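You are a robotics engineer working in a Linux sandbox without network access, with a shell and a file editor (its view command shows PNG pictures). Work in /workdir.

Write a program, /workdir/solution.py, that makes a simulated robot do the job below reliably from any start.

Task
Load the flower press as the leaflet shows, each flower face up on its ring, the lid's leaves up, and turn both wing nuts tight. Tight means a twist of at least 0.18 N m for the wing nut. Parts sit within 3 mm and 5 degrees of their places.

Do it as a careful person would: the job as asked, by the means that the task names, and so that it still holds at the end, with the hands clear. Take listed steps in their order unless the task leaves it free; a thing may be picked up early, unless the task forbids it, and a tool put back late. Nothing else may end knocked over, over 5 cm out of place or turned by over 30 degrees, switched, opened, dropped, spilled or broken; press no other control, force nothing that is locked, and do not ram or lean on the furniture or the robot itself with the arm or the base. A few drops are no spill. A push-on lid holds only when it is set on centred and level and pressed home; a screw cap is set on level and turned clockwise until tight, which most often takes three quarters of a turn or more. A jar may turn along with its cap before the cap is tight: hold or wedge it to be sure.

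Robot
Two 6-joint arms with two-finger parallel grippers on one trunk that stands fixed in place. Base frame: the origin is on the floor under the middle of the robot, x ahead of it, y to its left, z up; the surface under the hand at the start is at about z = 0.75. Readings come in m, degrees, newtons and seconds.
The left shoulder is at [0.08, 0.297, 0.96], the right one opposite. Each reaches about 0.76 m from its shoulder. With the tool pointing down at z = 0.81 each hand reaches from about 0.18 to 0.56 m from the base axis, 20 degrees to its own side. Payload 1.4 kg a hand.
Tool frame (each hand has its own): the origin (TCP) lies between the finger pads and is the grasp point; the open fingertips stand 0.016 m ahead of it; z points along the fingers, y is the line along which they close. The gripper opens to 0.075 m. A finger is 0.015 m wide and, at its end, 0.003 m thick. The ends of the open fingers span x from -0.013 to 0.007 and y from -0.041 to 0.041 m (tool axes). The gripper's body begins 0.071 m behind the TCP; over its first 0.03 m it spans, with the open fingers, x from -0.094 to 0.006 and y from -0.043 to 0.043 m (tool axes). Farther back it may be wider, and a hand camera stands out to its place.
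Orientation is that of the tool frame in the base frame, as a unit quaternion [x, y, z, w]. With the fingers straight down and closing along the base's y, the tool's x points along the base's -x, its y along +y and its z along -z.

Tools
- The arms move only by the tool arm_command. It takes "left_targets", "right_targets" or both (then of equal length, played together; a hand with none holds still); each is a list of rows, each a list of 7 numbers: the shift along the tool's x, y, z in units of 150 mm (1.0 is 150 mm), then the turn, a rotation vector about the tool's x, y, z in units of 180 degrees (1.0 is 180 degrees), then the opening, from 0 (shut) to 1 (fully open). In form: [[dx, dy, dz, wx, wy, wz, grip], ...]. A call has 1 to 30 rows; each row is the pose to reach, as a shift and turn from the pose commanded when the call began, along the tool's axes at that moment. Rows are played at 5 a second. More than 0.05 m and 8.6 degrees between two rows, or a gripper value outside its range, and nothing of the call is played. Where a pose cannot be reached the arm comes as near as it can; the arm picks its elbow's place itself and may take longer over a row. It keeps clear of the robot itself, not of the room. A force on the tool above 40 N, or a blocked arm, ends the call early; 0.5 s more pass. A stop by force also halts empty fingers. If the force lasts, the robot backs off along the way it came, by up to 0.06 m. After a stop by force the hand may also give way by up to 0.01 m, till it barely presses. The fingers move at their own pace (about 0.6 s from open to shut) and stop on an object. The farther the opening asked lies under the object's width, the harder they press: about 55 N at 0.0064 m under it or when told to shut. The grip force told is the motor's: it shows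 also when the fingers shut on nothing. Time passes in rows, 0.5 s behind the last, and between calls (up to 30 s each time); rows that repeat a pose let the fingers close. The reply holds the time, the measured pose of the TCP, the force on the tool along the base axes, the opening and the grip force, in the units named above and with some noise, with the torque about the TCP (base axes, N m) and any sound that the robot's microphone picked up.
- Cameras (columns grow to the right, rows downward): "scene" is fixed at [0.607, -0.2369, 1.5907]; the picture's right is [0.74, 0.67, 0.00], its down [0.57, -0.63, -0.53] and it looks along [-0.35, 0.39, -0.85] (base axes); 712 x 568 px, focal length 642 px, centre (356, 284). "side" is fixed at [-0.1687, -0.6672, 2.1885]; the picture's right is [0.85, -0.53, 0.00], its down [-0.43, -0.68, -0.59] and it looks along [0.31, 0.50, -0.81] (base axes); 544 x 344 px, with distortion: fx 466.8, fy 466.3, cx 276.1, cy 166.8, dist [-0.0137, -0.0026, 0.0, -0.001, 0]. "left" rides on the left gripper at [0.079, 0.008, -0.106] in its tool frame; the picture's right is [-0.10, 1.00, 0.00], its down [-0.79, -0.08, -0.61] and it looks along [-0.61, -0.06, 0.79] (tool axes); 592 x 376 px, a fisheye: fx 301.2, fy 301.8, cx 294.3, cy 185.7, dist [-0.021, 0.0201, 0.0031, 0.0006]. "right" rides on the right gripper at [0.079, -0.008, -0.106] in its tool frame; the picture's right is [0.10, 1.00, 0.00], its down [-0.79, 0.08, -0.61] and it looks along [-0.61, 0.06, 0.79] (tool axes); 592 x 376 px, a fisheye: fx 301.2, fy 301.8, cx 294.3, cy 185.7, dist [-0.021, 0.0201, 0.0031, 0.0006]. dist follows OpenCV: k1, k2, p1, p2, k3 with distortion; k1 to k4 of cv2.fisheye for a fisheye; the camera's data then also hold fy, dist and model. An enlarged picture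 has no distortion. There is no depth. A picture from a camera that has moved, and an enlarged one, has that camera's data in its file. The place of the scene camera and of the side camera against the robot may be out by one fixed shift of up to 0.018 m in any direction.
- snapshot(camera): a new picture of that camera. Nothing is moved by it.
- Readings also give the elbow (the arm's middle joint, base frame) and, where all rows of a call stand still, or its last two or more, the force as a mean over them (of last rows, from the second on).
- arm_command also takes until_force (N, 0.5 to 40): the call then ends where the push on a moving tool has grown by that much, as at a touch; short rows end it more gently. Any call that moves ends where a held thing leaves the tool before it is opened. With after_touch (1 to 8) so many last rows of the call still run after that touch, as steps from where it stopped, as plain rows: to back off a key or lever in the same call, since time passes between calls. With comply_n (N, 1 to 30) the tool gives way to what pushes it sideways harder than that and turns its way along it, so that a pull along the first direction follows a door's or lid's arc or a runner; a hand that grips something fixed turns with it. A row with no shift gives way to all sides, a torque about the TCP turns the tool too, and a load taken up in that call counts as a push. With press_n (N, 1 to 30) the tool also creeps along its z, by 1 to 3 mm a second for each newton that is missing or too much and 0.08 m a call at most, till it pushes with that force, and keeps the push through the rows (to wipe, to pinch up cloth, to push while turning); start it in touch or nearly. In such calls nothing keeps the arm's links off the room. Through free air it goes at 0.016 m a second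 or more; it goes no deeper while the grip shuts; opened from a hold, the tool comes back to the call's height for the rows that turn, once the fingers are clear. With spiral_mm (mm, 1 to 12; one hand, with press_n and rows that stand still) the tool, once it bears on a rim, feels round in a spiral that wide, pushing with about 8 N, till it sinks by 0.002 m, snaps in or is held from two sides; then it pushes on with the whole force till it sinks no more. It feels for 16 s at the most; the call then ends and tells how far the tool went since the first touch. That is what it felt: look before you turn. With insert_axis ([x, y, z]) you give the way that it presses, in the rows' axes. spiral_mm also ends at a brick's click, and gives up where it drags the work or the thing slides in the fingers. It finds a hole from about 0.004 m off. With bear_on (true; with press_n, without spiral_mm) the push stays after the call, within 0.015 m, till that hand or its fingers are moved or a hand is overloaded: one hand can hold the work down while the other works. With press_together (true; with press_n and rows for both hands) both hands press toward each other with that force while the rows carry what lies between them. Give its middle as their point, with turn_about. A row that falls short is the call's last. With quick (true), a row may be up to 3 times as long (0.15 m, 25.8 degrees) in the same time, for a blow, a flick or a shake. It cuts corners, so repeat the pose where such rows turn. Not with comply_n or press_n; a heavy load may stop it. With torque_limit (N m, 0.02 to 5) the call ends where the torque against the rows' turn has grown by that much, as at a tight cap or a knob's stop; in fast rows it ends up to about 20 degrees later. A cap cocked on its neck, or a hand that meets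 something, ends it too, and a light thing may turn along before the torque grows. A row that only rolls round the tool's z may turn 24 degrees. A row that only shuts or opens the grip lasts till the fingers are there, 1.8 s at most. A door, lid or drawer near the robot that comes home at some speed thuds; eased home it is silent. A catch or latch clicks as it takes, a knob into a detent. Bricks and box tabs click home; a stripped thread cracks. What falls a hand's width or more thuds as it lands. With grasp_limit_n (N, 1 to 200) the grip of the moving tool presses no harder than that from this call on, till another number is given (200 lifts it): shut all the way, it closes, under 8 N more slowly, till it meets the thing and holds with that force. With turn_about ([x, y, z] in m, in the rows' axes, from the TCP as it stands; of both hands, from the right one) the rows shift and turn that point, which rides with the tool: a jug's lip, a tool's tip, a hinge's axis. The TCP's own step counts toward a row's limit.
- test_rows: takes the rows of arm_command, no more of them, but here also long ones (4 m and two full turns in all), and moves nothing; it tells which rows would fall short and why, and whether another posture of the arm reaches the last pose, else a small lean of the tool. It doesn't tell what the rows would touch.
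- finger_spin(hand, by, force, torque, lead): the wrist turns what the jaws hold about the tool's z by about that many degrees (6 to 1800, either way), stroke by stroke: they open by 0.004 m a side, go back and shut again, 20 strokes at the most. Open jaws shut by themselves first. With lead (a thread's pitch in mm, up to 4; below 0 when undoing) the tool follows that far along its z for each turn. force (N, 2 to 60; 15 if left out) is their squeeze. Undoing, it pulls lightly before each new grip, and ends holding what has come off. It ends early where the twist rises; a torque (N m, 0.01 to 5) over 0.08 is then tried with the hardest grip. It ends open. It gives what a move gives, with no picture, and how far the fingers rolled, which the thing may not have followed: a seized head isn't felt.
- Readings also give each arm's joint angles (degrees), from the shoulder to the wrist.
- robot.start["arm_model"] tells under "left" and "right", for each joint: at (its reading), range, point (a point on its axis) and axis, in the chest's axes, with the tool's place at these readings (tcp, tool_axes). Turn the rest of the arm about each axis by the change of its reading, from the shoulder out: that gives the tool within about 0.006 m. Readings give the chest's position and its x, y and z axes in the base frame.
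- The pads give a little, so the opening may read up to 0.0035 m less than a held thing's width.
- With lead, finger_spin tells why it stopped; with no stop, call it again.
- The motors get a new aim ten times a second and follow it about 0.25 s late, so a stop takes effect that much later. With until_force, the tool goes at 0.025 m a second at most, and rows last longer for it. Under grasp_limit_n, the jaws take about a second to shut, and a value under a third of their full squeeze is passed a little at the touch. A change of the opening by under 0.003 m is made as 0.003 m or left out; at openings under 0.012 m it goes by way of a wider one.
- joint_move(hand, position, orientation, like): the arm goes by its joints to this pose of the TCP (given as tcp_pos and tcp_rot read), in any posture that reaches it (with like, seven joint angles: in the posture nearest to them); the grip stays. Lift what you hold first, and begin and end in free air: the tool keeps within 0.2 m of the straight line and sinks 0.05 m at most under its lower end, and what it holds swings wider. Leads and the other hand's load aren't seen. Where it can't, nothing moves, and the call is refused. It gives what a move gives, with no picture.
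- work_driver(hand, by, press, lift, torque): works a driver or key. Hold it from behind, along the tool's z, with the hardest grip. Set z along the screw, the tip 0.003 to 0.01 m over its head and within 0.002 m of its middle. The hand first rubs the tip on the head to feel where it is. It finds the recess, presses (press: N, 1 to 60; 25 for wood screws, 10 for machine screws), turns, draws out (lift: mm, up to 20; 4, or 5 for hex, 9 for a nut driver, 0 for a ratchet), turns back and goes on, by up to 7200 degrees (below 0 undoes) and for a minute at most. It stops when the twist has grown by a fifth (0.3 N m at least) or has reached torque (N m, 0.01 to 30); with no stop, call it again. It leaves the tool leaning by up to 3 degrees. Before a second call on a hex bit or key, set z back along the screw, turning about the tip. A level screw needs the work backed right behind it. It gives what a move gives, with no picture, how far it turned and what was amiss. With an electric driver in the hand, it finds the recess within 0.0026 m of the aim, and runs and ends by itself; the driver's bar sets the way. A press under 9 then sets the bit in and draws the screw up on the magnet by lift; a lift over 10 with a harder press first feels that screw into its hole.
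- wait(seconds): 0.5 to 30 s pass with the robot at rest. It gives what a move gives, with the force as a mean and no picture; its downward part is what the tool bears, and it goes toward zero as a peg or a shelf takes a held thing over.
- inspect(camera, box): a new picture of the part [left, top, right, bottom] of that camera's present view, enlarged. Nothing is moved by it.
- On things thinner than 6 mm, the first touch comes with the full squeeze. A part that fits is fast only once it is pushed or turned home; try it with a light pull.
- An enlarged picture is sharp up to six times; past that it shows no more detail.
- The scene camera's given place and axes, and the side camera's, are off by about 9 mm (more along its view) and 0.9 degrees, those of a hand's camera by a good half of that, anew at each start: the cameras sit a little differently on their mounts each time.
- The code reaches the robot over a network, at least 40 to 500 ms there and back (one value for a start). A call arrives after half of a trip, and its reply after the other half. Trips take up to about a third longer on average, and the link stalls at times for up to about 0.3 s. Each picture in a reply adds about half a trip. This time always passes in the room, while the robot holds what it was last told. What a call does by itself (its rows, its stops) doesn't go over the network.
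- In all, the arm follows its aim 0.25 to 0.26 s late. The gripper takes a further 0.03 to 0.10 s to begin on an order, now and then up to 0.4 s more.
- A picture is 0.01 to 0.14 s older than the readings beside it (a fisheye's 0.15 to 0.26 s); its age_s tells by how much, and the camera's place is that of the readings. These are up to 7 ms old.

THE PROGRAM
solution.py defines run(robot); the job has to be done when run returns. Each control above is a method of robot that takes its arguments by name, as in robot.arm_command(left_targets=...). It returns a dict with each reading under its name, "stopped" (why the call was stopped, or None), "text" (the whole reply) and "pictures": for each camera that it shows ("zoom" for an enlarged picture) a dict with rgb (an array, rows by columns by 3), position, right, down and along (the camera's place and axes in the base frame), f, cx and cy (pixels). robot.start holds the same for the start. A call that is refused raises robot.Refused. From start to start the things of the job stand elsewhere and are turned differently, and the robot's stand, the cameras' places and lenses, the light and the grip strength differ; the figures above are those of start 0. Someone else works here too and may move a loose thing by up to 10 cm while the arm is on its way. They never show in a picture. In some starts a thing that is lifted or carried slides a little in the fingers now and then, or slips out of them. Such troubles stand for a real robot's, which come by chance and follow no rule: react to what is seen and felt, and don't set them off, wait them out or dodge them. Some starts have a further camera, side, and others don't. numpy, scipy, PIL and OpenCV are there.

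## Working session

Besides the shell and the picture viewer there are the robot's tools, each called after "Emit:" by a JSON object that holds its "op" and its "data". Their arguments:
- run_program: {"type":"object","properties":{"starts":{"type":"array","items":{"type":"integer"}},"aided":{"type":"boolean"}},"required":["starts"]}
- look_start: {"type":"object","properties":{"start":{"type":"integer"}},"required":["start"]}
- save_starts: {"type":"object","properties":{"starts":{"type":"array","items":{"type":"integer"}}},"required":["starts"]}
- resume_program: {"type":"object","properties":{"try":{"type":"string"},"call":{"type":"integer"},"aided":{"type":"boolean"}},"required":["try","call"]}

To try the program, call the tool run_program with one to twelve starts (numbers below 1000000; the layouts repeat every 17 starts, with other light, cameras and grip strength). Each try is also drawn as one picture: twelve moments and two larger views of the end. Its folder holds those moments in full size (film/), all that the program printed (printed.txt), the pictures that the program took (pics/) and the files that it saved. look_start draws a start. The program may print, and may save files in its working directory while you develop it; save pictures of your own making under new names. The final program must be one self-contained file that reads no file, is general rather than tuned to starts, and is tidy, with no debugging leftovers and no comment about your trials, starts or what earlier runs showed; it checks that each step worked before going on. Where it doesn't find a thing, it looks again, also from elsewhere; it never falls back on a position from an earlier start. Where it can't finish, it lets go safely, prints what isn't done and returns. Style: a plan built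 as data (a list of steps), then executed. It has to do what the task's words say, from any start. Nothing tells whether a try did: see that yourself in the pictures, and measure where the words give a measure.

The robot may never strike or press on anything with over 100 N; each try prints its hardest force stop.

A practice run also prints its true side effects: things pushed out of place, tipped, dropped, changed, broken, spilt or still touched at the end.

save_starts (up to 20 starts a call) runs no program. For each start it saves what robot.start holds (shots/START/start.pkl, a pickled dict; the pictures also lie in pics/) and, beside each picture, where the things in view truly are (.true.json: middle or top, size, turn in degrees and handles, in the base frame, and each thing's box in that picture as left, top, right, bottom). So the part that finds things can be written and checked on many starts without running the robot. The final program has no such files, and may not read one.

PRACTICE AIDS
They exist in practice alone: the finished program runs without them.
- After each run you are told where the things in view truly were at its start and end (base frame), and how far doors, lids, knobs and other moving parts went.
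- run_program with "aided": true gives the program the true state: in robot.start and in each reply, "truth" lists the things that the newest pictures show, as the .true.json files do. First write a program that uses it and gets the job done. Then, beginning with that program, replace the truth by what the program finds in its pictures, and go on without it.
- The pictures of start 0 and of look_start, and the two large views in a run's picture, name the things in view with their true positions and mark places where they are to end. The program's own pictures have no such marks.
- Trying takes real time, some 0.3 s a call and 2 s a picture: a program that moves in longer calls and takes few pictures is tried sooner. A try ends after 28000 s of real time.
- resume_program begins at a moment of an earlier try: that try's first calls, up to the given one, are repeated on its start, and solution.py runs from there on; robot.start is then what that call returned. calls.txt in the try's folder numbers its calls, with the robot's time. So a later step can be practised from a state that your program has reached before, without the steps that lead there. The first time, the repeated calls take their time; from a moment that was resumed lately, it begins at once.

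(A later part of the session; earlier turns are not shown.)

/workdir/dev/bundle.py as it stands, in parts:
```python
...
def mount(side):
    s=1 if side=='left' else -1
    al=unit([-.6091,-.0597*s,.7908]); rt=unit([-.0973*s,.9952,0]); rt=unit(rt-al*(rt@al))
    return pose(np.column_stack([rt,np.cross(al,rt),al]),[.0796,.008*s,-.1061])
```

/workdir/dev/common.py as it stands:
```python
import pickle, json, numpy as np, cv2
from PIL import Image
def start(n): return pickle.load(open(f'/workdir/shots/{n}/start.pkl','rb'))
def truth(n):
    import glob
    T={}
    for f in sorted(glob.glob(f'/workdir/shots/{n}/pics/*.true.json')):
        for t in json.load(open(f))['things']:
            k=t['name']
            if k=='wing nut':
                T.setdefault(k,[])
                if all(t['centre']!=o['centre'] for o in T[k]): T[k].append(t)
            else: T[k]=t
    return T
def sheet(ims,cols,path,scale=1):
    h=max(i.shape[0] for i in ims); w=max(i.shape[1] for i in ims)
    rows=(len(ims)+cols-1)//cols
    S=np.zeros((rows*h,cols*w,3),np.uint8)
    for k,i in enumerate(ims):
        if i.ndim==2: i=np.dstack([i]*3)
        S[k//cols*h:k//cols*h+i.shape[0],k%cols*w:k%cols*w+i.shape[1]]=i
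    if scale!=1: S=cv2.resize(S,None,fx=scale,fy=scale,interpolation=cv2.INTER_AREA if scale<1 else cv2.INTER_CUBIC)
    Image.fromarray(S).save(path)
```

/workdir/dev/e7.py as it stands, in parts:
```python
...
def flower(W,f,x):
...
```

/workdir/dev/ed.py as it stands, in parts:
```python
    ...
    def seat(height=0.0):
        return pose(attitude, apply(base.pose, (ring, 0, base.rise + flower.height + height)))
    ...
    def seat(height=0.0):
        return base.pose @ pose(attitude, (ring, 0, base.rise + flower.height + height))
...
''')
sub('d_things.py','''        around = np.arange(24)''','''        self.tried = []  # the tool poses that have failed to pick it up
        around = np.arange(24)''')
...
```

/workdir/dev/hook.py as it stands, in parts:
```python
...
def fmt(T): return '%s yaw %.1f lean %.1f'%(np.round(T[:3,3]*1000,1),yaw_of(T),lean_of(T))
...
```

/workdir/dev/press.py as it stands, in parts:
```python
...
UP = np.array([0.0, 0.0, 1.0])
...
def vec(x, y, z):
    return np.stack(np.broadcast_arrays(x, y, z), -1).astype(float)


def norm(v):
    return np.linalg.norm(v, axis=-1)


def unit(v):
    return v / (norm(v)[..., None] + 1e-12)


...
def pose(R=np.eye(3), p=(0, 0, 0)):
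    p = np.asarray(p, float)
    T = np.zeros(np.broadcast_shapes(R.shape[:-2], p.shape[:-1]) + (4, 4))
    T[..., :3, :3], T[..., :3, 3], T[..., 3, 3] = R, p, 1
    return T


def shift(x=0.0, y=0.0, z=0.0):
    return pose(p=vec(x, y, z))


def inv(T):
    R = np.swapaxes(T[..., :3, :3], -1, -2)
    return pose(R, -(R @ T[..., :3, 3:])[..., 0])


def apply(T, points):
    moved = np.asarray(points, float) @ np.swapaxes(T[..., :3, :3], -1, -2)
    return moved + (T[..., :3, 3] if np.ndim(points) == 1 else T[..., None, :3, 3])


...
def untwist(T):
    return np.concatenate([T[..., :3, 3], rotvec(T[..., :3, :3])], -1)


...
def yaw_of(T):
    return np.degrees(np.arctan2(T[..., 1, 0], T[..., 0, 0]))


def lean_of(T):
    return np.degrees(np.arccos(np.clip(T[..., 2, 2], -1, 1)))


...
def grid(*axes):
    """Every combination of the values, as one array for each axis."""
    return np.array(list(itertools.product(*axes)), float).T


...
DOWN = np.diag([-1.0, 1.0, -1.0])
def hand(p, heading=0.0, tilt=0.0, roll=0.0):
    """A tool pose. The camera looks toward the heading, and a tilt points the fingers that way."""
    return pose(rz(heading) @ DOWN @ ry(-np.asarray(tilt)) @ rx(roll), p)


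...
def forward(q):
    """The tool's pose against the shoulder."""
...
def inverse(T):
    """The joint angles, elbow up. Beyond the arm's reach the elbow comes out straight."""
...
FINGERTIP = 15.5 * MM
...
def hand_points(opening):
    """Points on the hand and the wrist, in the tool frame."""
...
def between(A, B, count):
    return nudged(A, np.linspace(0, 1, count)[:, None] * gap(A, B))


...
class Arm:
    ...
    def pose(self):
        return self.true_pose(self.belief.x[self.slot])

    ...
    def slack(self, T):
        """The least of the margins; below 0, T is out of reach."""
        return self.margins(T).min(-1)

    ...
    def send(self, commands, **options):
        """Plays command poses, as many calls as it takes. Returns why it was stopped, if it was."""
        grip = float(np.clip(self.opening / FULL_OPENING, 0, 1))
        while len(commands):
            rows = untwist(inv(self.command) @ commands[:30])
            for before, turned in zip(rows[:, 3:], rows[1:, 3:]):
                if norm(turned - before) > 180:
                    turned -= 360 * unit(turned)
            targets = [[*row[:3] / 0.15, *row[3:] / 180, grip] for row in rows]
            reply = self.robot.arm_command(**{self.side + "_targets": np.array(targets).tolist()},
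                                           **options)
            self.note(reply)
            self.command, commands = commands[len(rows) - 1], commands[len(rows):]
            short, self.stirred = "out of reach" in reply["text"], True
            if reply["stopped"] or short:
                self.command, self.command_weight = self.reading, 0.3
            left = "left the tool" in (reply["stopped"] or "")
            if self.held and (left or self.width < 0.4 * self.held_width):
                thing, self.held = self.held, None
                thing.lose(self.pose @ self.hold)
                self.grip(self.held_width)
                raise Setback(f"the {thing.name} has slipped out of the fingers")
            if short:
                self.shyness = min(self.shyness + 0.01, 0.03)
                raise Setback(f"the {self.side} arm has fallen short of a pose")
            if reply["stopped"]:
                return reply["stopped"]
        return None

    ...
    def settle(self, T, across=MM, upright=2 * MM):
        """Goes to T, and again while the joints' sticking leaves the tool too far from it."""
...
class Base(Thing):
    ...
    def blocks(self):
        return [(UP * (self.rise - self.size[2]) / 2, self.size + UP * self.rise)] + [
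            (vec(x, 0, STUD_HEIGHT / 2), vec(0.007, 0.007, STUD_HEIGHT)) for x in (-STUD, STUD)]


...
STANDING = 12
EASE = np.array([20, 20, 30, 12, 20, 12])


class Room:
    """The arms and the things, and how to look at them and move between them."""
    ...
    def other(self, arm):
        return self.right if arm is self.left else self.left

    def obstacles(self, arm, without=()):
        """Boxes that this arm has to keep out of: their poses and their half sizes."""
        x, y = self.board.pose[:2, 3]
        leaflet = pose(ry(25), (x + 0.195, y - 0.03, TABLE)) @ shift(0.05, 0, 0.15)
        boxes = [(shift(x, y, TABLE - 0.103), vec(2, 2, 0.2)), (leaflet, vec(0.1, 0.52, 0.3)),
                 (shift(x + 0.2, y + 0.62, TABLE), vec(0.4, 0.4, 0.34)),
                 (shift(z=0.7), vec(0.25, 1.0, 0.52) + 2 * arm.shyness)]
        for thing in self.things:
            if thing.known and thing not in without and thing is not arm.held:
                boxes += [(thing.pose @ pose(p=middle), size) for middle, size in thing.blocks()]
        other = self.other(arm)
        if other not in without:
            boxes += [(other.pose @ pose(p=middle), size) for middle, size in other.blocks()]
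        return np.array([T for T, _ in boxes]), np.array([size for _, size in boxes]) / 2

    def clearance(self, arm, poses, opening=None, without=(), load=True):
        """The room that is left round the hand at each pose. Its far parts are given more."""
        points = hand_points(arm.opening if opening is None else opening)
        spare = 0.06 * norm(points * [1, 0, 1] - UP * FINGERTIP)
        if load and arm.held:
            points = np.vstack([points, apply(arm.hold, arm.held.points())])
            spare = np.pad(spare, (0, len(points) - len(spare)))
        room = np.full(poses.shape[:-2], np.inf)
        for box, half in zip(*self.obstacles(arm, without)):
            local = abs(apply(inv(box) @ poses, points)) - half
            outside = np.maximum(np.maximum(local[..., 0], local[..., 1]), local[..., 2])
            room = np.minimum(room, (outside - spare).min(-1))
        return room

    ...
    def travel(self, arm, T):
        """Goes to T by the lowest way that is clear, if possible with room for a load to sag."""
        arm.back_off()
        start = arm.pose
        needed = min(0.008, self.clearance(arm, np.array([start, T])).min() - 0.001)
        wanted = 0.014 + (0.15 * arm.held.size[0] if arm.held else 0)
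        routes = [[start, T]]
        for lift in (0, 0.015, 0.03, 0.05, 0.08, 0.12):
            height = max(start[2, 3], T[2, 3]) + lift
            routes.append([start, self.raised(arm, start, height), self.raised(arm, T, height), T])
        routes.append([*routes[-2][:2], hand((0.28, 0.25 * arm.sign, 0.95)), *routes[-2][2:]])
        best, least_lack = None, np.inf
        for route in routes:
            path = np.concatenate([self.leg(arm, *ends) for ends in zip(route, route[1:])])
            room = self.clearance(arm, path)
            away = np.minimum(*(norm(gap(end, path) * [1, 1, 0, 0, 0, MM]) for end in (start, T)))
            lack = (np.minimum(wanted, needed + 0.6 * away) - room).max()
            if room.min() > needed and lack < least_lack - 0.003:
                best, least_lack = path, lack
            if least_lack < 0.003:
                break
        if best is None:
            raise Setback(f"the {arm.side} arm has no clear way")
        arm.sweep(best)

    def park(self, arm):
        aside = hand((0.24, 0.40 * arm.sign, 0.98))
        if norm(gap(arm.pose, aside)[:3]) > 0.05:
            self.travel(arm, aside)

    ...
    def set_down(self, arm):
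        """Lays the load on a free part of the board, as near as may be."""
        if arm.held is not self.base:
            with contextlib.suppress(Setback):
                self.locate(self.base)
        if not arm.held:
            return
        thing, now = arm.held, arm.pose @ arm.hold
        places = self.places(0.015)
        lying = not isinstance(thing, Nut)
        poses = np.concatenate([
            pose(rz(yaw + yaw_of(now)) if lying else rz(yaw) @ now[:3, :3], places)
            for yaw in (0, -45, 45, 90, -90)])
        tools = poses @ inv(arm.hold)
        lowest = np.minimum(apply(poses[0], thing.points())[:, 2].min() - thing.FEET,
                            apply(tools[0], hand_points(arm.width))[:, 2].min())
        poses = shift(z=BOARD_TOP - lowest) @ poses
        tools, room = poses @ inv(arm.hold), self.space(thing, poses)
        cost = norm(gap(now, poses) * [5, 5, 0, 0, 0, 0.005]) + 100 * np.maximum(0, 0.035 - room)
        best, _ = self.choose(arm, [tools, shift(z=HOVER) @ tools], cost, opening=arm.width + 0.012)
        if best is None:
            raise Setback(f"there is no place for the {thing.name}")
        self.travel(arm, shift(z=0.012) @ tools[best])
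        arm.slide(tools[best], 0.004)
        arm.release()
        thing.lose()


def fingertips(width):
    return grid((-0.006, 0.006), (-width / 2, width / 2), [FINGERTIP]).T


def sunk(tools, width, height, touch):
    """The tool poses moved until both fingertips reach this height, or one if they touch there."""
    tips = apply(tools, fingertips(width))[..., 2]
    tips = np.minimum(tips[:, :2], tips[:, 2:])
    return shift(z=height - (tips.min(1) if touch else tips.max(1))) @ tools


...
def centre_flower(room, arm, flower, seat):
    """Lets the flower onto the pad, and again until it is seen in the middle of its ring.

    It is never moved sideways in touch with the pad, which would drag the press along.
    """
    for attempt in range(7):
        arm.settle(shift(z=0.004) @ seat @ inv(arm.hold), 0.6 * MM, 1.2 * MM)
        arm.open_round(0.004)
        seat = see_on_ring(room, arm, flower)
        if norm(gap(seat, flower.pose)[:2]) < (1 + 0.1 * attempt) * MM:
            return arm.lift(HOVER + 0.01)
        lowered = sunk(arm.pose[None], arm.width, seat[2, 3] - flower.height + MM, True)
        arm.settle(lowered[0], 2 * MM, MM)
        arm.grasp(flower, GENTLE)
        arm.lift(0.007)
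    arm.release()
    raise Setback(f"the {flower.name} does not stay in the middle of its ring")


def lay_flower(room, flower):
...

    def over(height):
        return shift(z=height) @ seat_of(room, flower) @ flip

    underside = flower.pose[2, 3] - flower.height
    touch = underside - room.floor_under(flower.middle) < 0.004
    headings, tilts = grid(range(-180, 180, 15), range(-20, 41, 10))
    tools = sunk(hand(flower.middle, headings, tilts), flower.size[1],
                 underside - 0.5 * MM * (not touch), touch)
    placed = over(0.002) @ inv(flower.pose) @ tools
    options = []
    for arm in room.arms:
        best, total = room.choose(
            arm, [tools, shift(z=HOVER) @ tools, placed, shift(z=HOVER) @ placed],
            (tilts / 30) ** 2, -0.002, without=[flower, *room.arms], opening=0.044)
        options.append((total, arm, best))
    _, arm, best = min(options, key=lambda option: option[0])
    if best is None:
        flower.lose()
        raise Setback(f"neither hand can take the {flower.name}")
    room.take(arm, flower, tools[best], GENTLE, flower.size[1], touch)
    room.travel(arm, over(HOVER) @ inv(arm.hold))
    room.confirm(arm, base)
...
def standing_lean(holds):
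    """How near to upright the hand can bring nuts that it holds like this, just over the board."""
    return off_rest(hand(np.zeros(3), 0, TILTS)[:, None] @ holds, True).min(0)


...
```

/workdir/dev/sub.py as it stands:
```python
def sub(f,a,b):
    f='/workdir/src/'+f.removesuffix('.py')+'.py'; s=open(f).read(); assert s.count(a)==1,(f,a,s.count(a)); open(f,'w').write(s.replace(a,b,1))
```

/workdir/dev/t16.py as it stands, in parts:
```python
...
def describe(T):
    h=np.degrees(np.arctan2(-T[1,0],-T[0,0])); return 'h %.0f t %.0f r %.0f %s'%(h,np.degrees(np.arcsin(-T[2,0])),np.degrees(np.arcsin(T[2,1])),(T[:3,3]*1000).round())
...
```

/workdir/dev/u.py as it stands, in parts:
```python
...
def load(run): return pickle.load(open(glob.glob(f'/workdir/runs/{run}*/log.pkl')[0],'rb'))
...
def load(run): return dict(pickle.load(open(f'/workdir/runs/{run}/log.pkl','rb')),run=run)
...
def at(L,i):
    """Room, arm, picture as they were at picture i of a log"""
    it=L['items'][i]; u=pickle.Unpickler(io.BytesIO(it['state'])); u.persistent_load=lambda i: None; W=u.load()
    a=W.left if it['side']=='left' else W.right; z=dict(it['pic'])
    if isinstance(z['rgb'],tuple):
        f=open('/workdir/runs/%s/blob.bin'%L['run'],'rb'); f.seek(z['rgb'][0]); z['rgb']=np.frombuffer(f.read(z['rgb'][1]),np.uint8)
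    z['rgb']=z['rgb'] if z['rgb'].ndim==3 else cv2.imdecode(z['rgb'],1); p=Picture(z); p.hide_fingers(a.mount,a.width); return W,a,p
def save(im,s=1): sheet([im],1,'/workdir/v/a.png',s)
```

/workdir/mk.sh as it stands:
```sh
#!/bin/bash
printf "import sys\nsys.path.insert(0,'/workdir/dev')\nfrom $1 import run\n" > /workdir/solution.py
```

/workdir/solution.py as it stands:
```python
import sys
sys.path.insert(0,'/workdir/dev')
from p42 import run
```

```bash
cd /workdir/dev; python - <<'E'
from u import *
import hook,t16
L=load('036_start81')
for i in range(57,74):
    it=L['items'][i]; W,a,p=at(L,i)
    t=[(x['centre'],x['yaw'],x.get('tilt')) for x in it['truth'] or [] if 'nut' in x['name']]
    s=''
    if a.held: s='lean possible %.1f'%standing_lean((a.mount@it['nutfit'])[None])[0]+' hold '+str((a.mount@it['nutfit'])[:3,3]*1000)
    print(i,it['call'],it['tag'],t,t16.describe(a.pose),s)
print(fmt(W.base.pose))
E
rm -f trace.txt blob.bin; cd ..; grep -A16 "call 191 SHORT" runs/036_start80/trace.txt | cut -c1-300; grep -A16 "call 199 SHORT" runs/036_start80/trace.txt | cut -c1-300; sed -n 225,245p runs/036_start81/calls.txt | cut -c1-200
```

```text
57 219 spot_nut [([0.209, 0.07, 0.754], 60.0, 123), ([0.323, -0.033, 0.764], 86.0, 112)] h -75 t -12 r 0 [214.  14. 832.] 
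58 221 confirm [([0.209, 0.07, 0.754], 60.0, 123), ([0.323, -0.033, 0.764], 86.0, 112)] h 50 t -15 r -5 [207.  75. 796.] 
59 226 see_load [([0.203, 0.072, 0.771], 41.0, 98), ([0.323, -0.033, 0.764], 86.0, 112)] h 51 t -16 r -4 [204.  75. 785.] lean possible 79.3 hold [ 1.   -7.77 13.83]
60 233 spot_nut [([0.285, 0.103, 0.764], -94.0, 101), ([0.323, -0.033, 0.764], 86.0, 112)] h -90 t -12 r 0 [271.  47. 831.] 
61 235 confirm [([0.285, 0.103, 0.764], -94.0, 101), ([0.323, -0.033, 0.764], 86.0, 112)] h -5 t -15 r -0 [287. 104. 805.] 
62 240 see_load [([0.286, 0.103, 0.779], -94.0, 101), ([0.323, -0.033, 0.764], 86.0, 112)] h -5 t -15 r 0 [288. 103. 793.] lean possible 33.8 hold [10.47 -0.69 13.95]
63 248 spot_nut [([0.312, 0.002, 0.764], -169.0, 101), ([0.327, -0.038, 0.764], 84.0, 101)] h -60 t -12 r 0 [363. -65. 828.] 
64 251 confirm [([0.312, 0.002, 0.764], -169.0, 101), ([0.327, -0.038, 0.764], 84.0, 101)] h -100 t 0 r -0 [323. -40. 805.] 
65 263 see_load [([0.312, 0.002, 0.764], -169.0, 101), ([0.327, -0.041, 0.777], 62.0, 101)] h -100 t 0 r 0 [323. -39. 790.] lean possible 82.2 hold [ 3.04 -5.52  9.69]
66 270 spot_nut [([0.312, 0.002, 0.764], -169.0, 101), ([0.306, 0.041, 0.764], -4.0, 101)] h -120 t -12 r 0 [268.  -1. 830.] 
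67 272 confirm [([0.312, 0.002, 0.764], -169.0, 101), ([0.306, 0.041, 0.764], -4.0, 101)] h -95 t -31 r 0 [304.  36. 803.] 
68 278 see_load [([0.312, 0.002, 0.764], -169.0, 101), ([0.306, 0.043, 0.777], -4.0, 102)] h -96 t -32 r -1 [304.  37. 791.] lean possible 14.9 hold [ 7.36 -0.54 18.87]
69 286 spot_nut [([0.312, 0.002, 0.764], -169.0, 101), ([0.324, -0.015, 0.769], 25.0, 0)] h -15 t -12 r 10 [380. -39. 827.] 
70 289 confirm [([0.312, 0.002, 0.764], -169.0, 101), ([0.324, -0.015, 0.769], 25.0, 0)] h -80 t 38 r 0 [308.  12. 801.] 
71 294 see_load [([0.312, 0.002, 0.779], -170.0, 101), ([0.324, -0.015, 0.769], 25.0, 0)] h -81 t 39 r 0 [310.   8. 792.] lean possible 28.6 hold [-6.18  0.36 16.98]
72 303 spot_nut [([0.304, 0.033, 0.769], 178.0, 0), ([0.336, -0.018, 0.769], 32.0, 0)] h -105 t -12 r 0 [281.  -8. 832.] 
73 306 spot_nut [([0.304, 0.033, 0.769], 178.0, 0), ([0.336, -0.018, 0.769], 32.0, 0)] h 0 t -12 r -0 [380. -24. 829.] 
[430.6   2.1 775.9] yaw 90.0 lean 0.2
   call 191 SHORT clock: 370.4
left_tcp_pos: [0.2208, 0.0011, 0.8256]
left_tcp_rot: [0.458, 0.884, 0.061, 0.069]
left_contact_force: [1.4, -1.9, 0.7]
left_ft_torque: [0.0, 0.05, 0.0]
left_grip_width: 0.0402
left_gripper_force: 0.1
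left_joint angles: [65.5, 30.2, 0.0, 102.5, 45.3, 100.5, 10.6]
left_elbow: [0.1231, 0.161, 1.1881]
left hand out of reach, approached as far as the arm can: row 5 (row 5: the arm would meet the robot's body; short by 0.021 m and 0.0 degrees)
right_tcp_pos: [0.2432, -0.4008, 0.9805]
right_tcp_rot: [0.001, 1.0, 0.004, 0.011]
right_contact_force: [0.8, 0.8, -0.2]
right_ft_torque: [0.01, 
t 370 c 191 Trouble (stand the left wing nut up): the left arm has fallen short of a pose. [9 min]
pic 47 call 195 t 379.2 left confirm take
   nut score 0.73 match 0.84 seen 1.00 [-0.58 -1.53 -1.02 -0.53 -0.09  0.67]
   call 199 SHORT clock: 389.0
left_tcp_pos: [0.2248, 0.029, 0.98]
left_tcp_rot: [0.991, 0.054, -0.115, -0.035]
left_contact_force: [-1.0, 0.5, -0.7]
left_ft_torque: [-0.03, 0.01, 0.1]
left_grip_width: 0.0425
left_gripper_force: 0.2
left_joint angles: [60.6, 14.8, 0.0, 86.9, 87.8, 79.9, -113.9]
left_elbow: [0.103, 0.2242, 1.2149]
left hand out of reach, approached as far as the arm can: row 4 (row 4: joint 4, 6 at its end (1 is at the shoulder); short by 0.03 m and 0.0 degrees)
right_tcp_pos: [0.2432, -0.4009, 0.9806]
right_tcp_rot: [0.002, 1.0, 0.004, 0.012]
right_contact_force: [0.6, 0.4, 0.8]
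right_ft_torque
t 389 c 199 Trouble (stand the left wing nut up): the left arm has fallen short of a pose. [10 min]
   call 202 SHORT clock: 396.5
left_tcp_pos: [0.1992, 0.0756, 0.9905]
225 425.9 s arm_command
226 426.4 s inspect
227 434.7 s arm_command
228 436.2 s arm_command
229 437.7 s arm_command
230 439.0 s arm_command
231 440.9 s arm_command
232 442.6 s arm_command
233 443.1 s inspect
234 450.0 s arm_command
235 450.5 s inspect
236 453.1 s arm_command
237 455.0 s arm_command
238 456.7 s arm_command
239 458.2 s arm_command
240 458.7 s inspect
241 464.5 s arm_command
242 466.0 s arm_command
243 467.6 s arm_command
244 468.7 s arm_command
245 470.6 s arm_command
```

```bash
cd /workdir && cat > dev/p43.py <<'E'
from press import *
import pickle
def run(robot):
    W=Room(robot); rng=np.random.default_rng(1); out=[]
    for arm in W.arms:
        W.park(W.other(arm))
        start=hand((0.36,0.1*arm.sign,0.93)); W.travel(arm,start)
        n=0
        while n<330:
            p=vec(rng.uniform(.17,.31),arm.sign*rng.uniform(-.15,.3),rng.uniform(.765,.93)); T=hand(p,rng.uniform(-180,180),rng.uniform(-33,52),rng.uniform(-15,15))
            if arm.slack(T)<3: continue
            pts=apply(T,hand_points(0.04))
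            if not 0.07<pts[:,0].min()<0.18: continue
            q0,q1=inverse(inv(arm.shoulder)@np.array([arm.command,T]))
            mid=pose(T[:3,:3],p+[0.09,0,0.02])
            if arm.slack(mid)<3: continue
            qm=inverse(inv(arm.shoulder)@mid)
            path=np.concatenate([arm.shoulder@forward(np.linspace(q0,qm,5)[1:]),between(mid,T,10)[1:]])
            rows=untwist(inv(arm.command)@path)
            for b,t in zip(rows[:,3:],rows[1:,3:]):
                if norm(t-b)>180: t-=360*unit(t)
            try: r=robot.test_rows(**{arm.side+'_targets':[[*map(float,row[:3]/.15),*map(float,row[3:]/180),.55] for row in rows]})
            except robot.Refused as e: print('refused',e); n+=1; continue
            out.append((arm.side,path,r['text'],arm.shoulder)); n+=1
    pickle.dump(out,open('probe.pkl','wb'))
    for o in out[:6]: print(o[2][:400])
E
./mk.sh p43
```

```text
(no output)
```

Emit:
{"op": "run_program", "data": {"starts": [80]}}

```text
start 80: the program ran to its end; ended at 216 s after 664 calls; force stops 0; side effects: none; picture: runs/037_start80/film.png
truly, at the start (base frame, m): press base middle [0.393, 0.052, 0.784], turned -2.0 degrees; white blotting pad middle [0.301, 0.309, 0.777], turned -86.0 degrees; green blotting pad middle [0.396, 0.317, 0.777], turned -86.0 degrees; press lid middle [0.49, 0.324, 0.781], turned -86.0 degrees; pink cosmos middle [0.524, -0.18, 0.781], turned -86.0 degrees; yellow daisy middle [0.374, -0.192, 0.781], turned -86.0 degrees; purple aster middle [0.449, -0.186, 0.781], turned -86.0 degrees; wing nut middle [0.234, 0.014, 0.76], turned -42.0 degrees; wing nut middle [0.595, 0.005, 0.757], turned -7.0 degrees; blue project board middle [0.408, 0.082, 0.754], turned -86.0 degrees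; slatted rest middle [0.396, 0.317, 0.767], turned -86.0 degrees; drying stand middle [0.449, -0.186, 0.769], turned -86.0 degrees; flower press leaflet middle [0.715, 0.0, 0.883], turned -90.0 degrees
truly, at the end (base frame, m): press base middle [0.393, 0.052, 0.784], turned -2.0 degrees; white blotting pad middle [0.301, 0.309, 0.777], turned -86.0 degrees; green blotting pad middle [0.396, 0.317, 0.777], turned -86.0 degrees; press lid middle [0.49, 0.324, 0.781], turned -86.0 degrees; pink cosmos middle [0.524, -0.18, 0.781], turned -86.0 degrees; yellow daisy middle [0.374, -0.192, 0.781], turned -86.0 degrees; purple aster middle [0.449, -0.186, 0.781], turned -86.0 degrees; wing nut middle [0.234, 0.014, 0.76], turned -42.0 degrees; wing nut middle [0.595, 0.005, 0.757], turned -7.0 degrees; drying stand middle [0.449, -0.186, 0.769], turned -86.0 degrees; blue project board middle [0.408, 0.082, 0.754], turned -86.0 degrees; slatted rest middle [0.396, 0.317, 0.767], turned -86.0 degrees; statice sprig middle [0.541, 0.499, 0.793], turned 180.0 degrees; small cotton boll middle [0.537, 0.509, 0.788], turned 180.0 degrees; flower press leaflet middle [0.715, 0.0, 0.883], turned -90.0 degrees; seed head middle [0.556, 0.496, 0.794], turned 180.0 degrees
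every row is in reach
every row is in reach
every row is in reach
every row is in reach
every row is in reach
every row is in reach
```

```bash
cd /workdir/dev && cat > t45.py <<'E'
from u import *
import re,collections
out=pickle.load(open('/workdir/runs/037_start80/probe.pkl','rb'))
print(len(out),collections.Counter(re.sub(r'[-\d.]+','N',o[2])[:110] for o in out).most_common(8))
D=[]
for side,path,text,sh in out:
    rows=[int(x) for x in re.findall(r'row (\d+): the arm would meet',text)]
    if 'meet' in text and len(D)<300 and sum(d[2] for d in D)<6: print(text[:400])
    first=min(rows) if rows else None
    if first is None:
        if 'every row' in text: D.append((side,path[-1],0,sh))
    else:
        D.append((side,path[first-1],1,sh))
        if first>1: D.append((side,path[first-2],0,sh))
pickle.dump(D,open('/tmp/D.pkl','wb')); print(len(D),sum(d[2] for d in D))
E
python t45.py
```

```text
660 [('every row is in reach', 460), ("left hand would fall short: row N (row N: the arm would meet the robot's body; short by N m and N degrees; no ", 30), ("left hand would fall short: row N, N (row N: the arm would meet the robot's body; short by N m and N degrees; ", 29), ("right hand would fall short: row N (row N: the arm would meet the robot's body; short by N m and N degrees; no", 27), ("right hand would fall short: row N, N (row N: the arm would meet the robot's body; short by N m and N degrees;", 18), ("right hand would fall short: row N, N, N (row N: the arm would meet the robot's body; short by N m and N degre", 17), ("left hand would fall short: row N, N, N (row N: the arm would meet the robot's body; short by N m and N degree", 16), ("left hand would fall short: row N, N, N, N (row N: the arm would meet the robot's body; short by N m and N deg", 14)]
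left hand would fall short: row 11, 12, 13 (row 11: the arm would meet the robot's body; short by 0.011 m and 0.0 degrees; no clear posture reaches the last pose from here)
left hand would fall short: row 11, 12, 13 (row 11: the arm would meet the robot's body; short by 0.008 m and 0.0 degrees; no clear posture reaches the last pose from here)
left hand would fall short: row 12, 13 (row 12: the arm would meet the robot's body; short by 0.005 m and 0.0 degrees; no clear posture reaches the last pose from here; it does with the tool turned by [13.0, 6.0, -5.0] degrees about the base axes)
left hand would fall short: row 13 (row 13: the arm would meet the robot's body; short by 0.01 m and 0.0 degrees; no clear posture reaches the last pose from here)
left hand would fall short: row 10, 11, 12, 13 (row 10: the arm would meet the robot's body; short by 0.013 m and 0.0 degrees; no clear posture reaches the last pose from here)
left hand would fall short: row 13 (row 13: the arm would meet the robot's body; short by 0.01 m and 0.0 degrees; no clear posture reaches the last pose from here)
860 200
```

```bash
cd /workdir/dev && cat > t46.py <<'E'
from u import *
from scipy.optimize import differential_evolution
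D=pickle.load(open('/tmp/D.pkl','rb'))
T=np.array([d[1] for d in D]); y=np.array([d[2] for d in D])
points=hand_points(0.041); spare=0.06*norm(points*[1,0,1]-UP*FINGERTIP)
P=apply(T,points)
def room(p):
    loc=abs(P-[0,0,.7])-[p[0],p[1],p[2]-.7]
    return (loc.max(-1)-spare).min(-1)
def rep(r,n):
    print(n,'short: room max %.1f p95 %.1f med %.1f | ok: min %.1f p5 %.1f p25 %.1f'%tuple(1000*np.r_[r[y==1].max(),np.percentile(r[y==1],[95,50]),r[y==0].min(),np.percentile(r[y==0],[5,25])]),'ok refused at max: %d of %d'%((r[y==0]<r[y==1].max()).sum(),(y==0).sum()))
r=room([.125,.5,.96]); rep(r,'now')
for i in np.argsort(-r*(y==1)+(y==0))[:14]:
    k=P[i,:,0].argmin(); print(D[i][0],(r[i]*1000).round(1),(T[i,:3,3]*1000).round(),'h %.0f lean %.0f'%(yaw_of(T[i]@pose(DOWN)),180-lean_of(T[i])),'minx pt',(P[i,k]*1000).round(),(points[k]*1000).round())
for top in (.96,1.0,1.05,1.2):
  for hy in (.1,.15,.2,.5): rep(room([.125,hy,top]),(top,hy))
import matplotlib; matplotlib.use('Agg'); import matplotlib.pyplot as plt
f,ax=plt.subplots(1,2,figsize=(14,7)); ok=P[y==0].reshape(-1,3); ok=ok[ok[:,0]<.17]
s=ax[0].scatter(ok[:,1],ok[:,0],c=ok[:,2],s=2); plt.colorbar(s); ok=ok[abs(ok[:,1])<.1]; ax[1].scatter(ok[:,0],ok[:,2],c=abs(ok[:,1]),s=2); plt.savefig('/workdir/v/a.png',dpi=75)
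E
python t46.py
```

```text
now short: room max 39.7 p95 31.9 med 2.9 | ok: min -65.4 p5 -31.8 p25 -8.8 ok refused at max: 580 of 660
left 39.7 [219. 288. 781.] h -80 lean 24 minx pt [169. 309. 838.] [  6. -55. -55.]
left 37.2 [207. 139. 810.] h 70 lean 27 minx pt [166. 176. 865.] [  6.  55. -55.]
left 35.6 [212.  -2. 802.] h -70 lean 8 minx pt [166. -13. 864.] [  6. -55. -55.]
left 35.4 [223. 262. 798.] h 93 lean 8 minx pt [168. 366. 845.] [-100.   55.  -55.]
right 34.2 [ 232. -246.  787.] h 103 lean 28 minx pt [ 167. -138.  806.] [-100.   55.  -55.]
right 34.1 [ 220. -267.  792.] h 89 lean 28 minx pt [ 166. -297.  839.] [  6.  55. -55.]
right 33.9 [ 212. -185.  791.] h 69 lean 10 minx pt [ 166. -178.  854.] [  6.  55. -55.]
left 33.8 [200. 175. 788.] h -71 lean 16 minx pt [163. 157. 854.] [  6. -55. -55.]
left 32.3 [207. -63. 783.] h -81 lean 21 minx pt [162. -45. 844.] [  6. -55. -55.]
right 32.3 [ 212. -257.  780.] h 85 lean 32 minx pt [ 162. -228.  831.] [  6.  55. -55.]
left 31.8 [220. 230. 823.] h 90 lean 22 minx pt [166. 245. 877.] [  6.  55. -55.]
right 31.7 [202.  11. 797.] h 83 lean 18 minx pt [161.  25. 862.] [  6.  55. -55.]
left 31.7 [203. 279. 846.] h -84 lean 16 minx pt [161. 292. 911.] [  6. -55. -55.]
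right 31.4 [ 200. -221.  823.] h 67 lean 13 minx pt [ 162. -205.  889.] [  6.  55. -55.]
(0.96, 0.1) short: room max 134.1 p95 103.0 med 16.1 | ok: min -65.4 p5 -22.7 p25 8.6 ok refused at max: 653 of 660
(0.96, 0.15) short: room max 99.5 p95 76.4 med 10.0 | ok: min -65.4 p5 -26.2 p25 0.6 ok refused at max: 649 of 660
(0.96, 0.2) short: room max 74.8 p95 41.6 med 8.5 | ok: min -65.4 p5 -28.2 p25 -2.8 ok refused at max: 650 of 660
(0.96, 0.5) short: room max 39.7 p95 31.9 med 2.9 | ok: min -65.4 p5 -31.8 p25 -8.8 ok refused at max: 580 of 660
(1.0, 0.1) short: room max 134.1 p95 103.0 med 14.6 | ok: min -65.4 p5 -31.7 p25 1.9 ok refused at max: 653 of 660
(1.0, 0.15) short: room max 99.5 p95 76.4 med 7.3 | ok: min -65.4 p5 -33.9 p25 -5.0 ok refused at max: 649 of 660
(1.0, 0.2) short: room max 74.8 p95 41.6 med 6.3 | ok: min -65.4 p5 -37.6 p25 -8.7 ok refused at max: 652 of 660
(1.0, 0.5) short: room max 39.7 p95 31.9 med -1.9 | ok: min -65.4 p5 -40.4 p25 -15.4 ok refused at max: 606 of 660
(1.05, 0.1) short: room max 134.1 p95 103.0 med 13.7 | ok: min -65.4 p5 -35.3 p25 -3.7 ok refused at max: 653 of 660
(1.05, 0.15) short: room max 99.5 p95 76.4 med 7.2 | ok: min -65.4 p5 -39.7 p25 -9.5 ok refused at max: 649 of 660
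(1.05, 0.2) short: room max 74.8 p95 41.6 med 4.9 | ok: min -65.4 p5 -43.5 p25 -12.6 ok refused at max: 653 of 660
(1.05, 0.5) short: room max 39.7 p95 31.9 med -4.5 | ok: min -65.4 p5 -46.4 p25 -19.4 ok refused at max: 617 of 660
(1.2, 0.1) short: room max 134.1 p95 103.0 med 13.7 | ok: min -65.4 p5 -41.1 p25 -4.7 ok refused at max: 653 of 660
(1.2, 0.15) short: room max 99.5 p95 76.4 med 7.2 | ok: min -71.7 p5 -48.5 p25 -11.0 ok refused at max: 649 of 660
(1.2, 0.2) short: room max 74.8 p95 41.6 med 4.1 | ok: min -71.7 p5 -52.1 p25 -15.9 ok refused at max: 654 of 660
(1.2, 0.5) short: room max 39.7 p95 31.9 med -5.3 | ok: min -71.7 p5 -54.5 p25 -24.0 ok refused at max: 619 of 660Traceback (most recent call last):
  File "/workdir/dev/t46.py", line 17, in <module>
    import matplotlib; matplotlib.use('Agg'); import matplotlib.pyplot as plt
    ^^^^^^^^^^^^^^^^^
ModuleNotFoundError: No module named 'matplotlib'
```

```bash
cd /workdir/dev && cat > t46.py <<'E'
from u import *
from scipy.optimize import differential_evolution,minimize
D=pickle.load(open('/tmp/D.pkl','rb'))
T=np.array([d[1] for d in D]); y=np.array([d[2] for d in D])
def room(p,n):
    c=np.array([[p[2+3*k],0,p[3+3*k]] for k in range(n)]); r=p[4::3][:n]
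    P=apply(T,c); d=np.stack([P[...,0]-p[0],P[...,2]-p[1]],-1)
    return (norm(np.maximum(d,0))+np.minimum(d.max(-1),0)-r).min(-1)
def loss(p,n):
    r=room(p,n); return np.logaddexp(0,np.where(y==1,r,-r)/0.002).mean()
for n in (1,2,3):
    res=differential_evolution(loss,[(0.05,.14),(.85,1.1)]+[(-.1,.1),(-.25,0.02),(0,.13)]*n,args=(n,),seed=0,maxiter=400,tol=1e-4,popsize=12)
    r=room(res.x,n); print(n,res.fun.round(3),(res.x*1000).round(),'errors',((r<0)!=(y==1)).sum(),'short max %.1f ok min %.1f'%(r[y==1].max()*1000,r[y==0].min()*1000), np.sort(r[y==1])[-6:]*1000)
E
python t46.py
```

```text
1 1.236 [108. 858. -26. -98. 130.] errors 170 short max 48.1 ok min -27.3 [39.48 41.21 42.37 45.38 45.86 48.13]
2 0.641 [ 129.  850.   94. -139.   35.  -30.  -64.  102.] errors 134 short max 58.7 ok min -14.1 [24.49 40.42 47.86 52.67 53.58 58.69]
3 0.519 [ 140.  853.  -18.  -41.   79.  -42.  -85.   93.   90. -134.   28.] errors 120 short max 56.8 ok min -15.1 [20.61 34.17 46.83 52.05 53.16 56.81]
```

```bash
cd /workdir/dev && cat > t46.py <<'E'
from u import *
from scipy.optimize import differential_evolution,minimize
D=pickle.load(open('/tmp/D.pkl','rb'))
T=np.array([d[1] for d in D]); y=np.array([d[2] for d in D]); sg=np.array([1 if d[0]=='left' else -1 for d in D])
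def pts(p):
    a=grid((p[0],p[1]),(-p[2],p[2]),(p[3],p[4])).T; b=grid((p[5],p[6]),(-p[7],p[7]),(p[8],p[9])).T
    def edges(a):
        e=[(i,j) for i in range(8) for j in range(i) if bin(i^j).count('1')==1]
        return np.vstack([a]+[[a[i]*t+a[j]*(1-t) for i,j in e] for t in (.33,.67)])
    return np.vstack([edges(a),edges(b),hand_points(.041)[:120:6]])
def room(p):
    P=apply(T,pts(p[4:])); d=np.stack([P[...,0]-p[0],P[...,2]-p[1]],-1); r=d.max(-1).min(-1)
    col=np.maximum(P[...,0]-p[2],abs(P[...,1])-p[3]).min(-1)
    return np.minimum(r,col)
def loss(p):
    r=room(p); return np.logaddexp(0,np.where(y==1,r,-r)/0.003).mean()
res=differential_evolution(loss,[(0.1,.17),(.8,1.1),(0,.15),(0,.15),(-.12,-.03),(-.03,.05),(.03,.12),(-.07,-.02),(-.2,-.07),(0,.06),(.06,.13),(.01,.05),(-.12,-.06),(-.17,-.12)],seed=0,maxiter=120,tol=1e-3,popsize=8)
r=room(res.x); print(res.fun.round(3),(res.x*1000).round(),'errors',((r<0)!=(y==1)).sum(),'short max %.1f ok min %.1f'%(r[y==1].max()*1000,r[y==0].min()*1000))
for i in np.argsort(-r*(y==1)+(y==0))[:14]: print('short',D[i][0],(r[i]*1000).round(1),(T[i,:3,3]*1000).round(),'h %.0f lean %.0f'%(yaw_of(T[i]@pose(DOWN)),180-lean_of(T[i])))
for i in np.argsort(r*(y==0)+(y==1))[:8]: print('ok',D[i][0],(r[i]*1000).round(1),(T[i,:3,3]*1000).round(),'h %.0f lean %.0f'%(yaw_of(T[i]@pose(DOWN)),180-lean_of(T[i])))
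E
time python t46.py
```

```text
0.433 [ 170.  873.  107.   16.  -76.    7.   48.  -38. -102.    2.   80.   10. -120. -135.] errors 114 short max 54.8 ok min -15.3
short left 54.8 [259. 231. 877.] h -11 lean 29
short right 49.1 [ 255. -249.  877.] h 8 lean 29
short right 45.2 [ 254. -278.  867.] h -6 lean 28
short right 41.5 [ 256. -229.  892.] h 28 lean 40
short left 38.0 [198. 288. 898.] h -64 lean 47
short right 29.6 [ 227. -254.  872.] h -17 lean 15
short left 25.5 [188.  29. 867.] h -59 lean 13
short left 25.0 [ 192. -142.  875.] h -132 lean 17
short left 24.5 [224. 246. 820.] h -13 lean 9
short left 23.2 [ 195. -128.  868.] h -68 lean 16
short left 20.4 [203. 279. 846.] h -84 lean 16
short left 19.7 [193.  95. 866.] h -129 lean 43
short left 16.2 [206. -28. 842.] h -109 lean 16
short right 10.6 [ 185. -138.  842.] h -31 lean 12
ok right -15.3 [235.  48. 815.] h 158 lean 7
ok right -14.7 [176.  58. 872.] h 79 lean 17
ok left -12.8 [241. 199. 834.] h -127 lean 23
ok left -9.8 [208. 218. 865.] h -92 lean 29
ok right -9.5 [254.  35. 811.] h 177 lean 6
ok right -9.2 [283.  63. 772.] h 53 lean 49
ok left -8.8 [221. -19. 855.] h -96 lean 18
ok left -6.9 [240. -47. 796.] h -140 lean 30
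real	2m51.144s
user	2m17.655s
sys	0m36.945s
```

View /workdir/start0/pics/000_side.png

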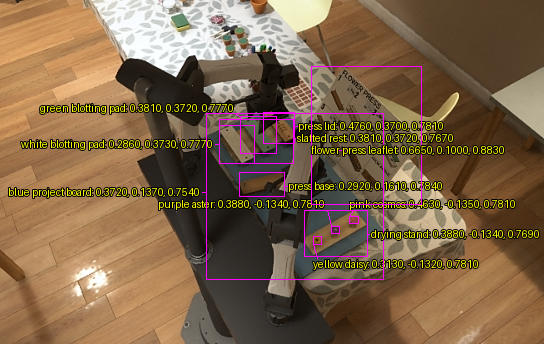

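```bash
cd /workdir/dev && cat > t46.py <<'E'
from u import *
D=pickle.load(open('/tmp/D.pkl','rb'))
T=np.array([d[1] for d in D]); y=np.array([d[2] for d in D]); sg=np.array([1 if d[0]=='left' else -1 for d in D])
print(D[0][3][:3,3])
points=hand_points(0.041); spare=0.06*norm(points*[1,0,1]-UP*FINGERTIP)
P=apply(T,points)
def box(lo,hi):
    lo,hi=np.array(lo),np.array(hi); return ((abs(P-(lo+hi)/2)-(hi-lo)/2).max(-1)-spare).min(-1)
def rep(r,n):
    print(n,'short with room>0: %d, >5: %d, >10: %d of %d max %.0f | ok with room<0: %d, <-10: %d, <-20: %d of %d'%((r[y==1]>0).sum(),(r[y==1]>.005).sum(),(r[y==1]>.01).sum(),y.sum(),r[y==1].max()*1000,(r[y==0]<0).sum(),(r[y==0]<-.01).sum(),(r[y==0]<-.02).sum(),(y==0).sum()))
rep(box([-1,-.5,0],[.125,.5,.96]),'now')
for f in (.14,.15,.16):
  for t in (.87,.89,.91):
    for s in (.13,.15):
      sh=np.minimum(box([0,.297-.06,0],[s,.297+.06,1.0]),box([0,-.297-.06,0],[s,-.297+.06,1.0]))
      rep(np.minimum(np.minimum(box([-1,-.5,0],[f,.5,t]),sh),box([-1,-.06,0],[.06,.06,2])),(f,t,s))
E
time python t46.py
```

```text
[0.06 0.3  0.96]
now short with room>0: 110, >5: 93, >10: 64 of 200 max 40 | ok with room<0: 222, <-10: 151, <-20: 83 of 660
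(0.14, 0.87, 0.13) short with room>0: 124, >5: 102, >10: 74 of 200 max 31 | ok with room<0: 103, <-10: 59, <-20: 25 of 660
(0.14, 0.87, 0.15) short with room>0: 112, >5: 86, >10: 55 of 200 max 31 | ok with room<0: 142, <-10: 89, <-20: 53 of 660
(0.14, 0.89, 0.13) short with room>0: 101, >5: 69, >10: 47 of 200 max 31 | ok with room<0: 151, <-10: 83, <-20: 38 of 660
(0.14, 0.89, 0.15) short with room>0: 91, >5: 59, >10: 36 of 200 max 31 | ok with room<0: 188, <-10: 110, <-20: 65 of 660
(0.14, 0.91, 0.13) short with room>0: 76, >5: 49, >10: 35 of 200 max 30 | ok with room<0: 208, <-10: 128, <-20: 68 of 660
(0.14, 0.91, 0.15) short with room>0: 71, >5: 42, >10: 27 of 200 max 30 | ok with room<0: 241, <-10: 154, <-20: 92 of 660
(0.15, 0.87, 0.13) short with room>0: 94, >5: 63, >10: 26 of 200 max 21 | ok with room<0: 138, <-10: 72, <-20: 27 of 660
(0.15, 0.87, 0.15) short with room>0: 84, >5: 54, >10: 19 of 200 max 21 | ok with room<0: 175, <-10: 100, <-20: 55 of 660
(0.15, 0.89, 0.13) short with room>0: 59, >5: 31, >10: 15 of 200 max 21 | ok with room<0: 201, <-10: 109, <-20: 47 of 660
(0.15, 0.89, 0.15) short with room>0: 54, >5: 29, >10: 12 of 200 max 21 | ok with room<0: 234, <-10: 132, <-20: 73 of 660
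(0.15, 0.91, 0.13) short with room>0: 41, >5: 27, >10: 9 of 200 max 21 | ok with room<0: 278, <-10: 166, <-20: 92 of 660
(0.15, 0.91, 0.15) short with room>0: 40, >5: 26, >10: 9 of 200 max 21 | ok with room<0: 304, <-10: 188, <-20: 113 of 660
(0.16, 0.87, 0.13) short with room>0: 48, >5: 11, >10: 4 of 200 max 14 | ok with room<0: 185, <-10: 98, <-20: 35 of 660
(0.16, 0.87, 0.15) short with room>0: 42, >5: 9, >10: 2 of 200 max 14 | ok with room<0: 218, <-10: 125, <-20: 63 of 660
(0.16, 0.89, 0.13) short with room>0: 20, >5: 4, >10: 1 of 200 max 11 | ok with room<0: 265, <-10: 157, <-20: 65 of 660
(0.16, 0.89, 0.15) short with room>0: 19, >5: 3, >10: 1 of 200 max 11 | ok with room<0: 289, <-10: 179, <-20: 91 of 660
(0.16, 0.91, 0.13) short with room>0: 10, >5: 2, >10: 1 of 200 max 11 | ok with room<0: 360, <-10: 231, <-20: 119 of 660
(0.16, 0.91, 0.15) short with room>0: 10, >5: 2, >10: 1 of 200 max 11 | ok with room<0: 375, <-10: 251, <-20: 140 of 660
real	0m3.341s
user	0m2.999s
sys	0m0.483s
```

```bash
cd /workdir && cat dev/sub.py && python - <<'E'
import sys; sys.path.insert(0,'dev')
from sub import sub
sub('c_arm','''            if short:
                self.shyness = min(self.shyness + 0.01, 0.03)
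''','''            if short:
                self.shyness = min(self.shyness + 0.005 * ("body" in reply["text"]), 0.015)
''')
sub('f_room','''                 (shift(x + 0.2, y + 0.62, TABLE), vec(0.4, 0.4, 0.34)),
                 (shift(z=0.7), vec(0.25, 1.0, 0.52) + 2 * arm.shyness)]
''','''                 (shift(x + 0.2, y + 0.62, TABLE), vec(0.4, 0.4, 0.34))]
        boxes += [(pose(p=middle), size + 2 * arm.shyness) for middle, size in TRUNK]
''')
sub('f_room','''EASE = np.array([20, 20, 30, 12, 20, 12])
''','''EASE = np.array([20, 20, 30, 12, 20, 12])
TRUNK = np.array([[[0, 0, 0.7], [0.325, 1, 0.38]], [[0, 0, 1.2], [0.12, 0.12, 1]],
                  [[0.06, 0.3, 0.9], [0.14, 0.12, 0.2]], [[0.06, -0.3, 0.9], [0.14, 0.12, 0.2]]])
''')
sub('f_room','''        points = hand_points(arm.opening if opening is None else opening)
''','''        openings = np.atleast_1d(arm.opening if opening is None else opening)
        points = np.vstack([hand_points(width) for width in openings])
''')
sub('f_room','''            room = self.clearance(arm, path)
''','''            if arm.slack(path).min() < min(0, arm.slack(start) - 0.5):
                continue
            room = self.clearance(arm, path)
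''')
sub('d_things','''vec(0.007, 0.007, STUD_HEIGHT)''','''vec(0.016, 0.016, STUD_HEIGHT)''')
sub('i_steps','''underside - 0.5 * MM * (not touch), touch)''','''underside + 0.5 * MM * (not touch), touch)''')
sub('i_steps','''without=[flower, *room.arms], opening=0.044)''','''without=[flower, *room.arms], opening=(0.029, 0.044))''')
sub('i_steps','''        arm.settle(shift(z=0.004) @ seat @ inv(arm.hold), 0.6 * MM, 1.2 * MM)
''','''        tool, pad = seat @ inv(arm.hold), seat[2, 3] - flower.height
        overhang = max(0, pad - apply(tool, fingertips(arm.width))[:, 2].min())
        arm.settle(shift(z=0.0035 + overhang) @ tool, 0.6 * MM, 1.2 * MM)
''')
sub('i_steps','''        lowered = sunk(arm.pose[None], arm.width, seat[2, 3] - flower.height + MM, True)
        arm.settle(lowered[0], 2 * MM, MM)
''','''        arm.settle(sunk(arm.pose[None], arm.width, pad + MM, True)[0], 2 * MM, MM)
''')
sub('h_hands','''        if not arm.held:
            return
        thing, now''','''        if not arm.held:
            return
        self.park(self.other(arm))
        thing, now''')
E
grep -n "leaflet" runs/03[3-6]_start*/printed.txt | head -3; python - <<'E'
import sys; sys.path.insert(0,'/workdir/dev')
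import common,numpy as np
for n in range(17):
    T=common.truth(n); b=T.get('blue project board'); l=T.get('flower press leaflet')
    print(n,b and (b['centre'],b['yaw']),l and (l['centre'],l['size'],l['yaw']), l and b and np.subtract(l['centre'],b['centre']).round(3))
E
```

```text
def sub(f,a,b):
    f='/workdir/src/'+f.removesuffix('.py')+'.py'; s=open(f).read(); assert s.count(a)==1,(f,a,s.count(a)); open(f,'w').write(s.replace(a,b,1))
0 ([0.372, 0.137, 0.754], -91.0) ([0.665, 0.1, 0.883], [0.42, 0.193, 0.265], -90.0) [ 0.293 -0.037  0.129]
1 None None None
2 ([0.412, 0.095, 0.754], -89.0) None None
3 ([0.354, -0.045, 0.754], -85.0) ([0.665, -0.05, 0.883], [0.42, 0.193, 0.265], -90.0) [ 0.311 -0.005  0.129]
4 ([0.466, 0.057, 0.754], -89.0) None None
5 ([0.456, 0.134, 0.754], -88.0) None None
6 ([0.369, -0.055, 0.754], -90.0) ([0.659, -0.108, 0.883], [0.42, 0.193, 0.265], -90.0) [ 0.29  -0.053  0.129]
7 ([0.465, 0.04, 0.754], -90.0) None None
8 ([0.47, 0.107, 0.754], -91.0) None None
9 ([0.368, 0.106, 0.754], -90.0) ([0.665, 0.05, 0.883], [0.42, 0.193, 0.265], -90.0) [ 0.297 -0.056  0.129]
10 ([0.465, 0.066, 0.754], -89.0) None None
11 None None None
12 ([0.408, 0.082, 0.754], -86.0) None None
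13 ([0.414, -0.016, 0.754], -90.0) None None
14 None None None
15 ([0.45, 0.111, 0.754], -86.0) None None
16 ([0.348, 0.061, 0.754], -84.0) ([0.665, 0.0, 0.883], [0.42, 0.193, 0.265], -90.0) [ 0.317 -0.061  0.129]
```

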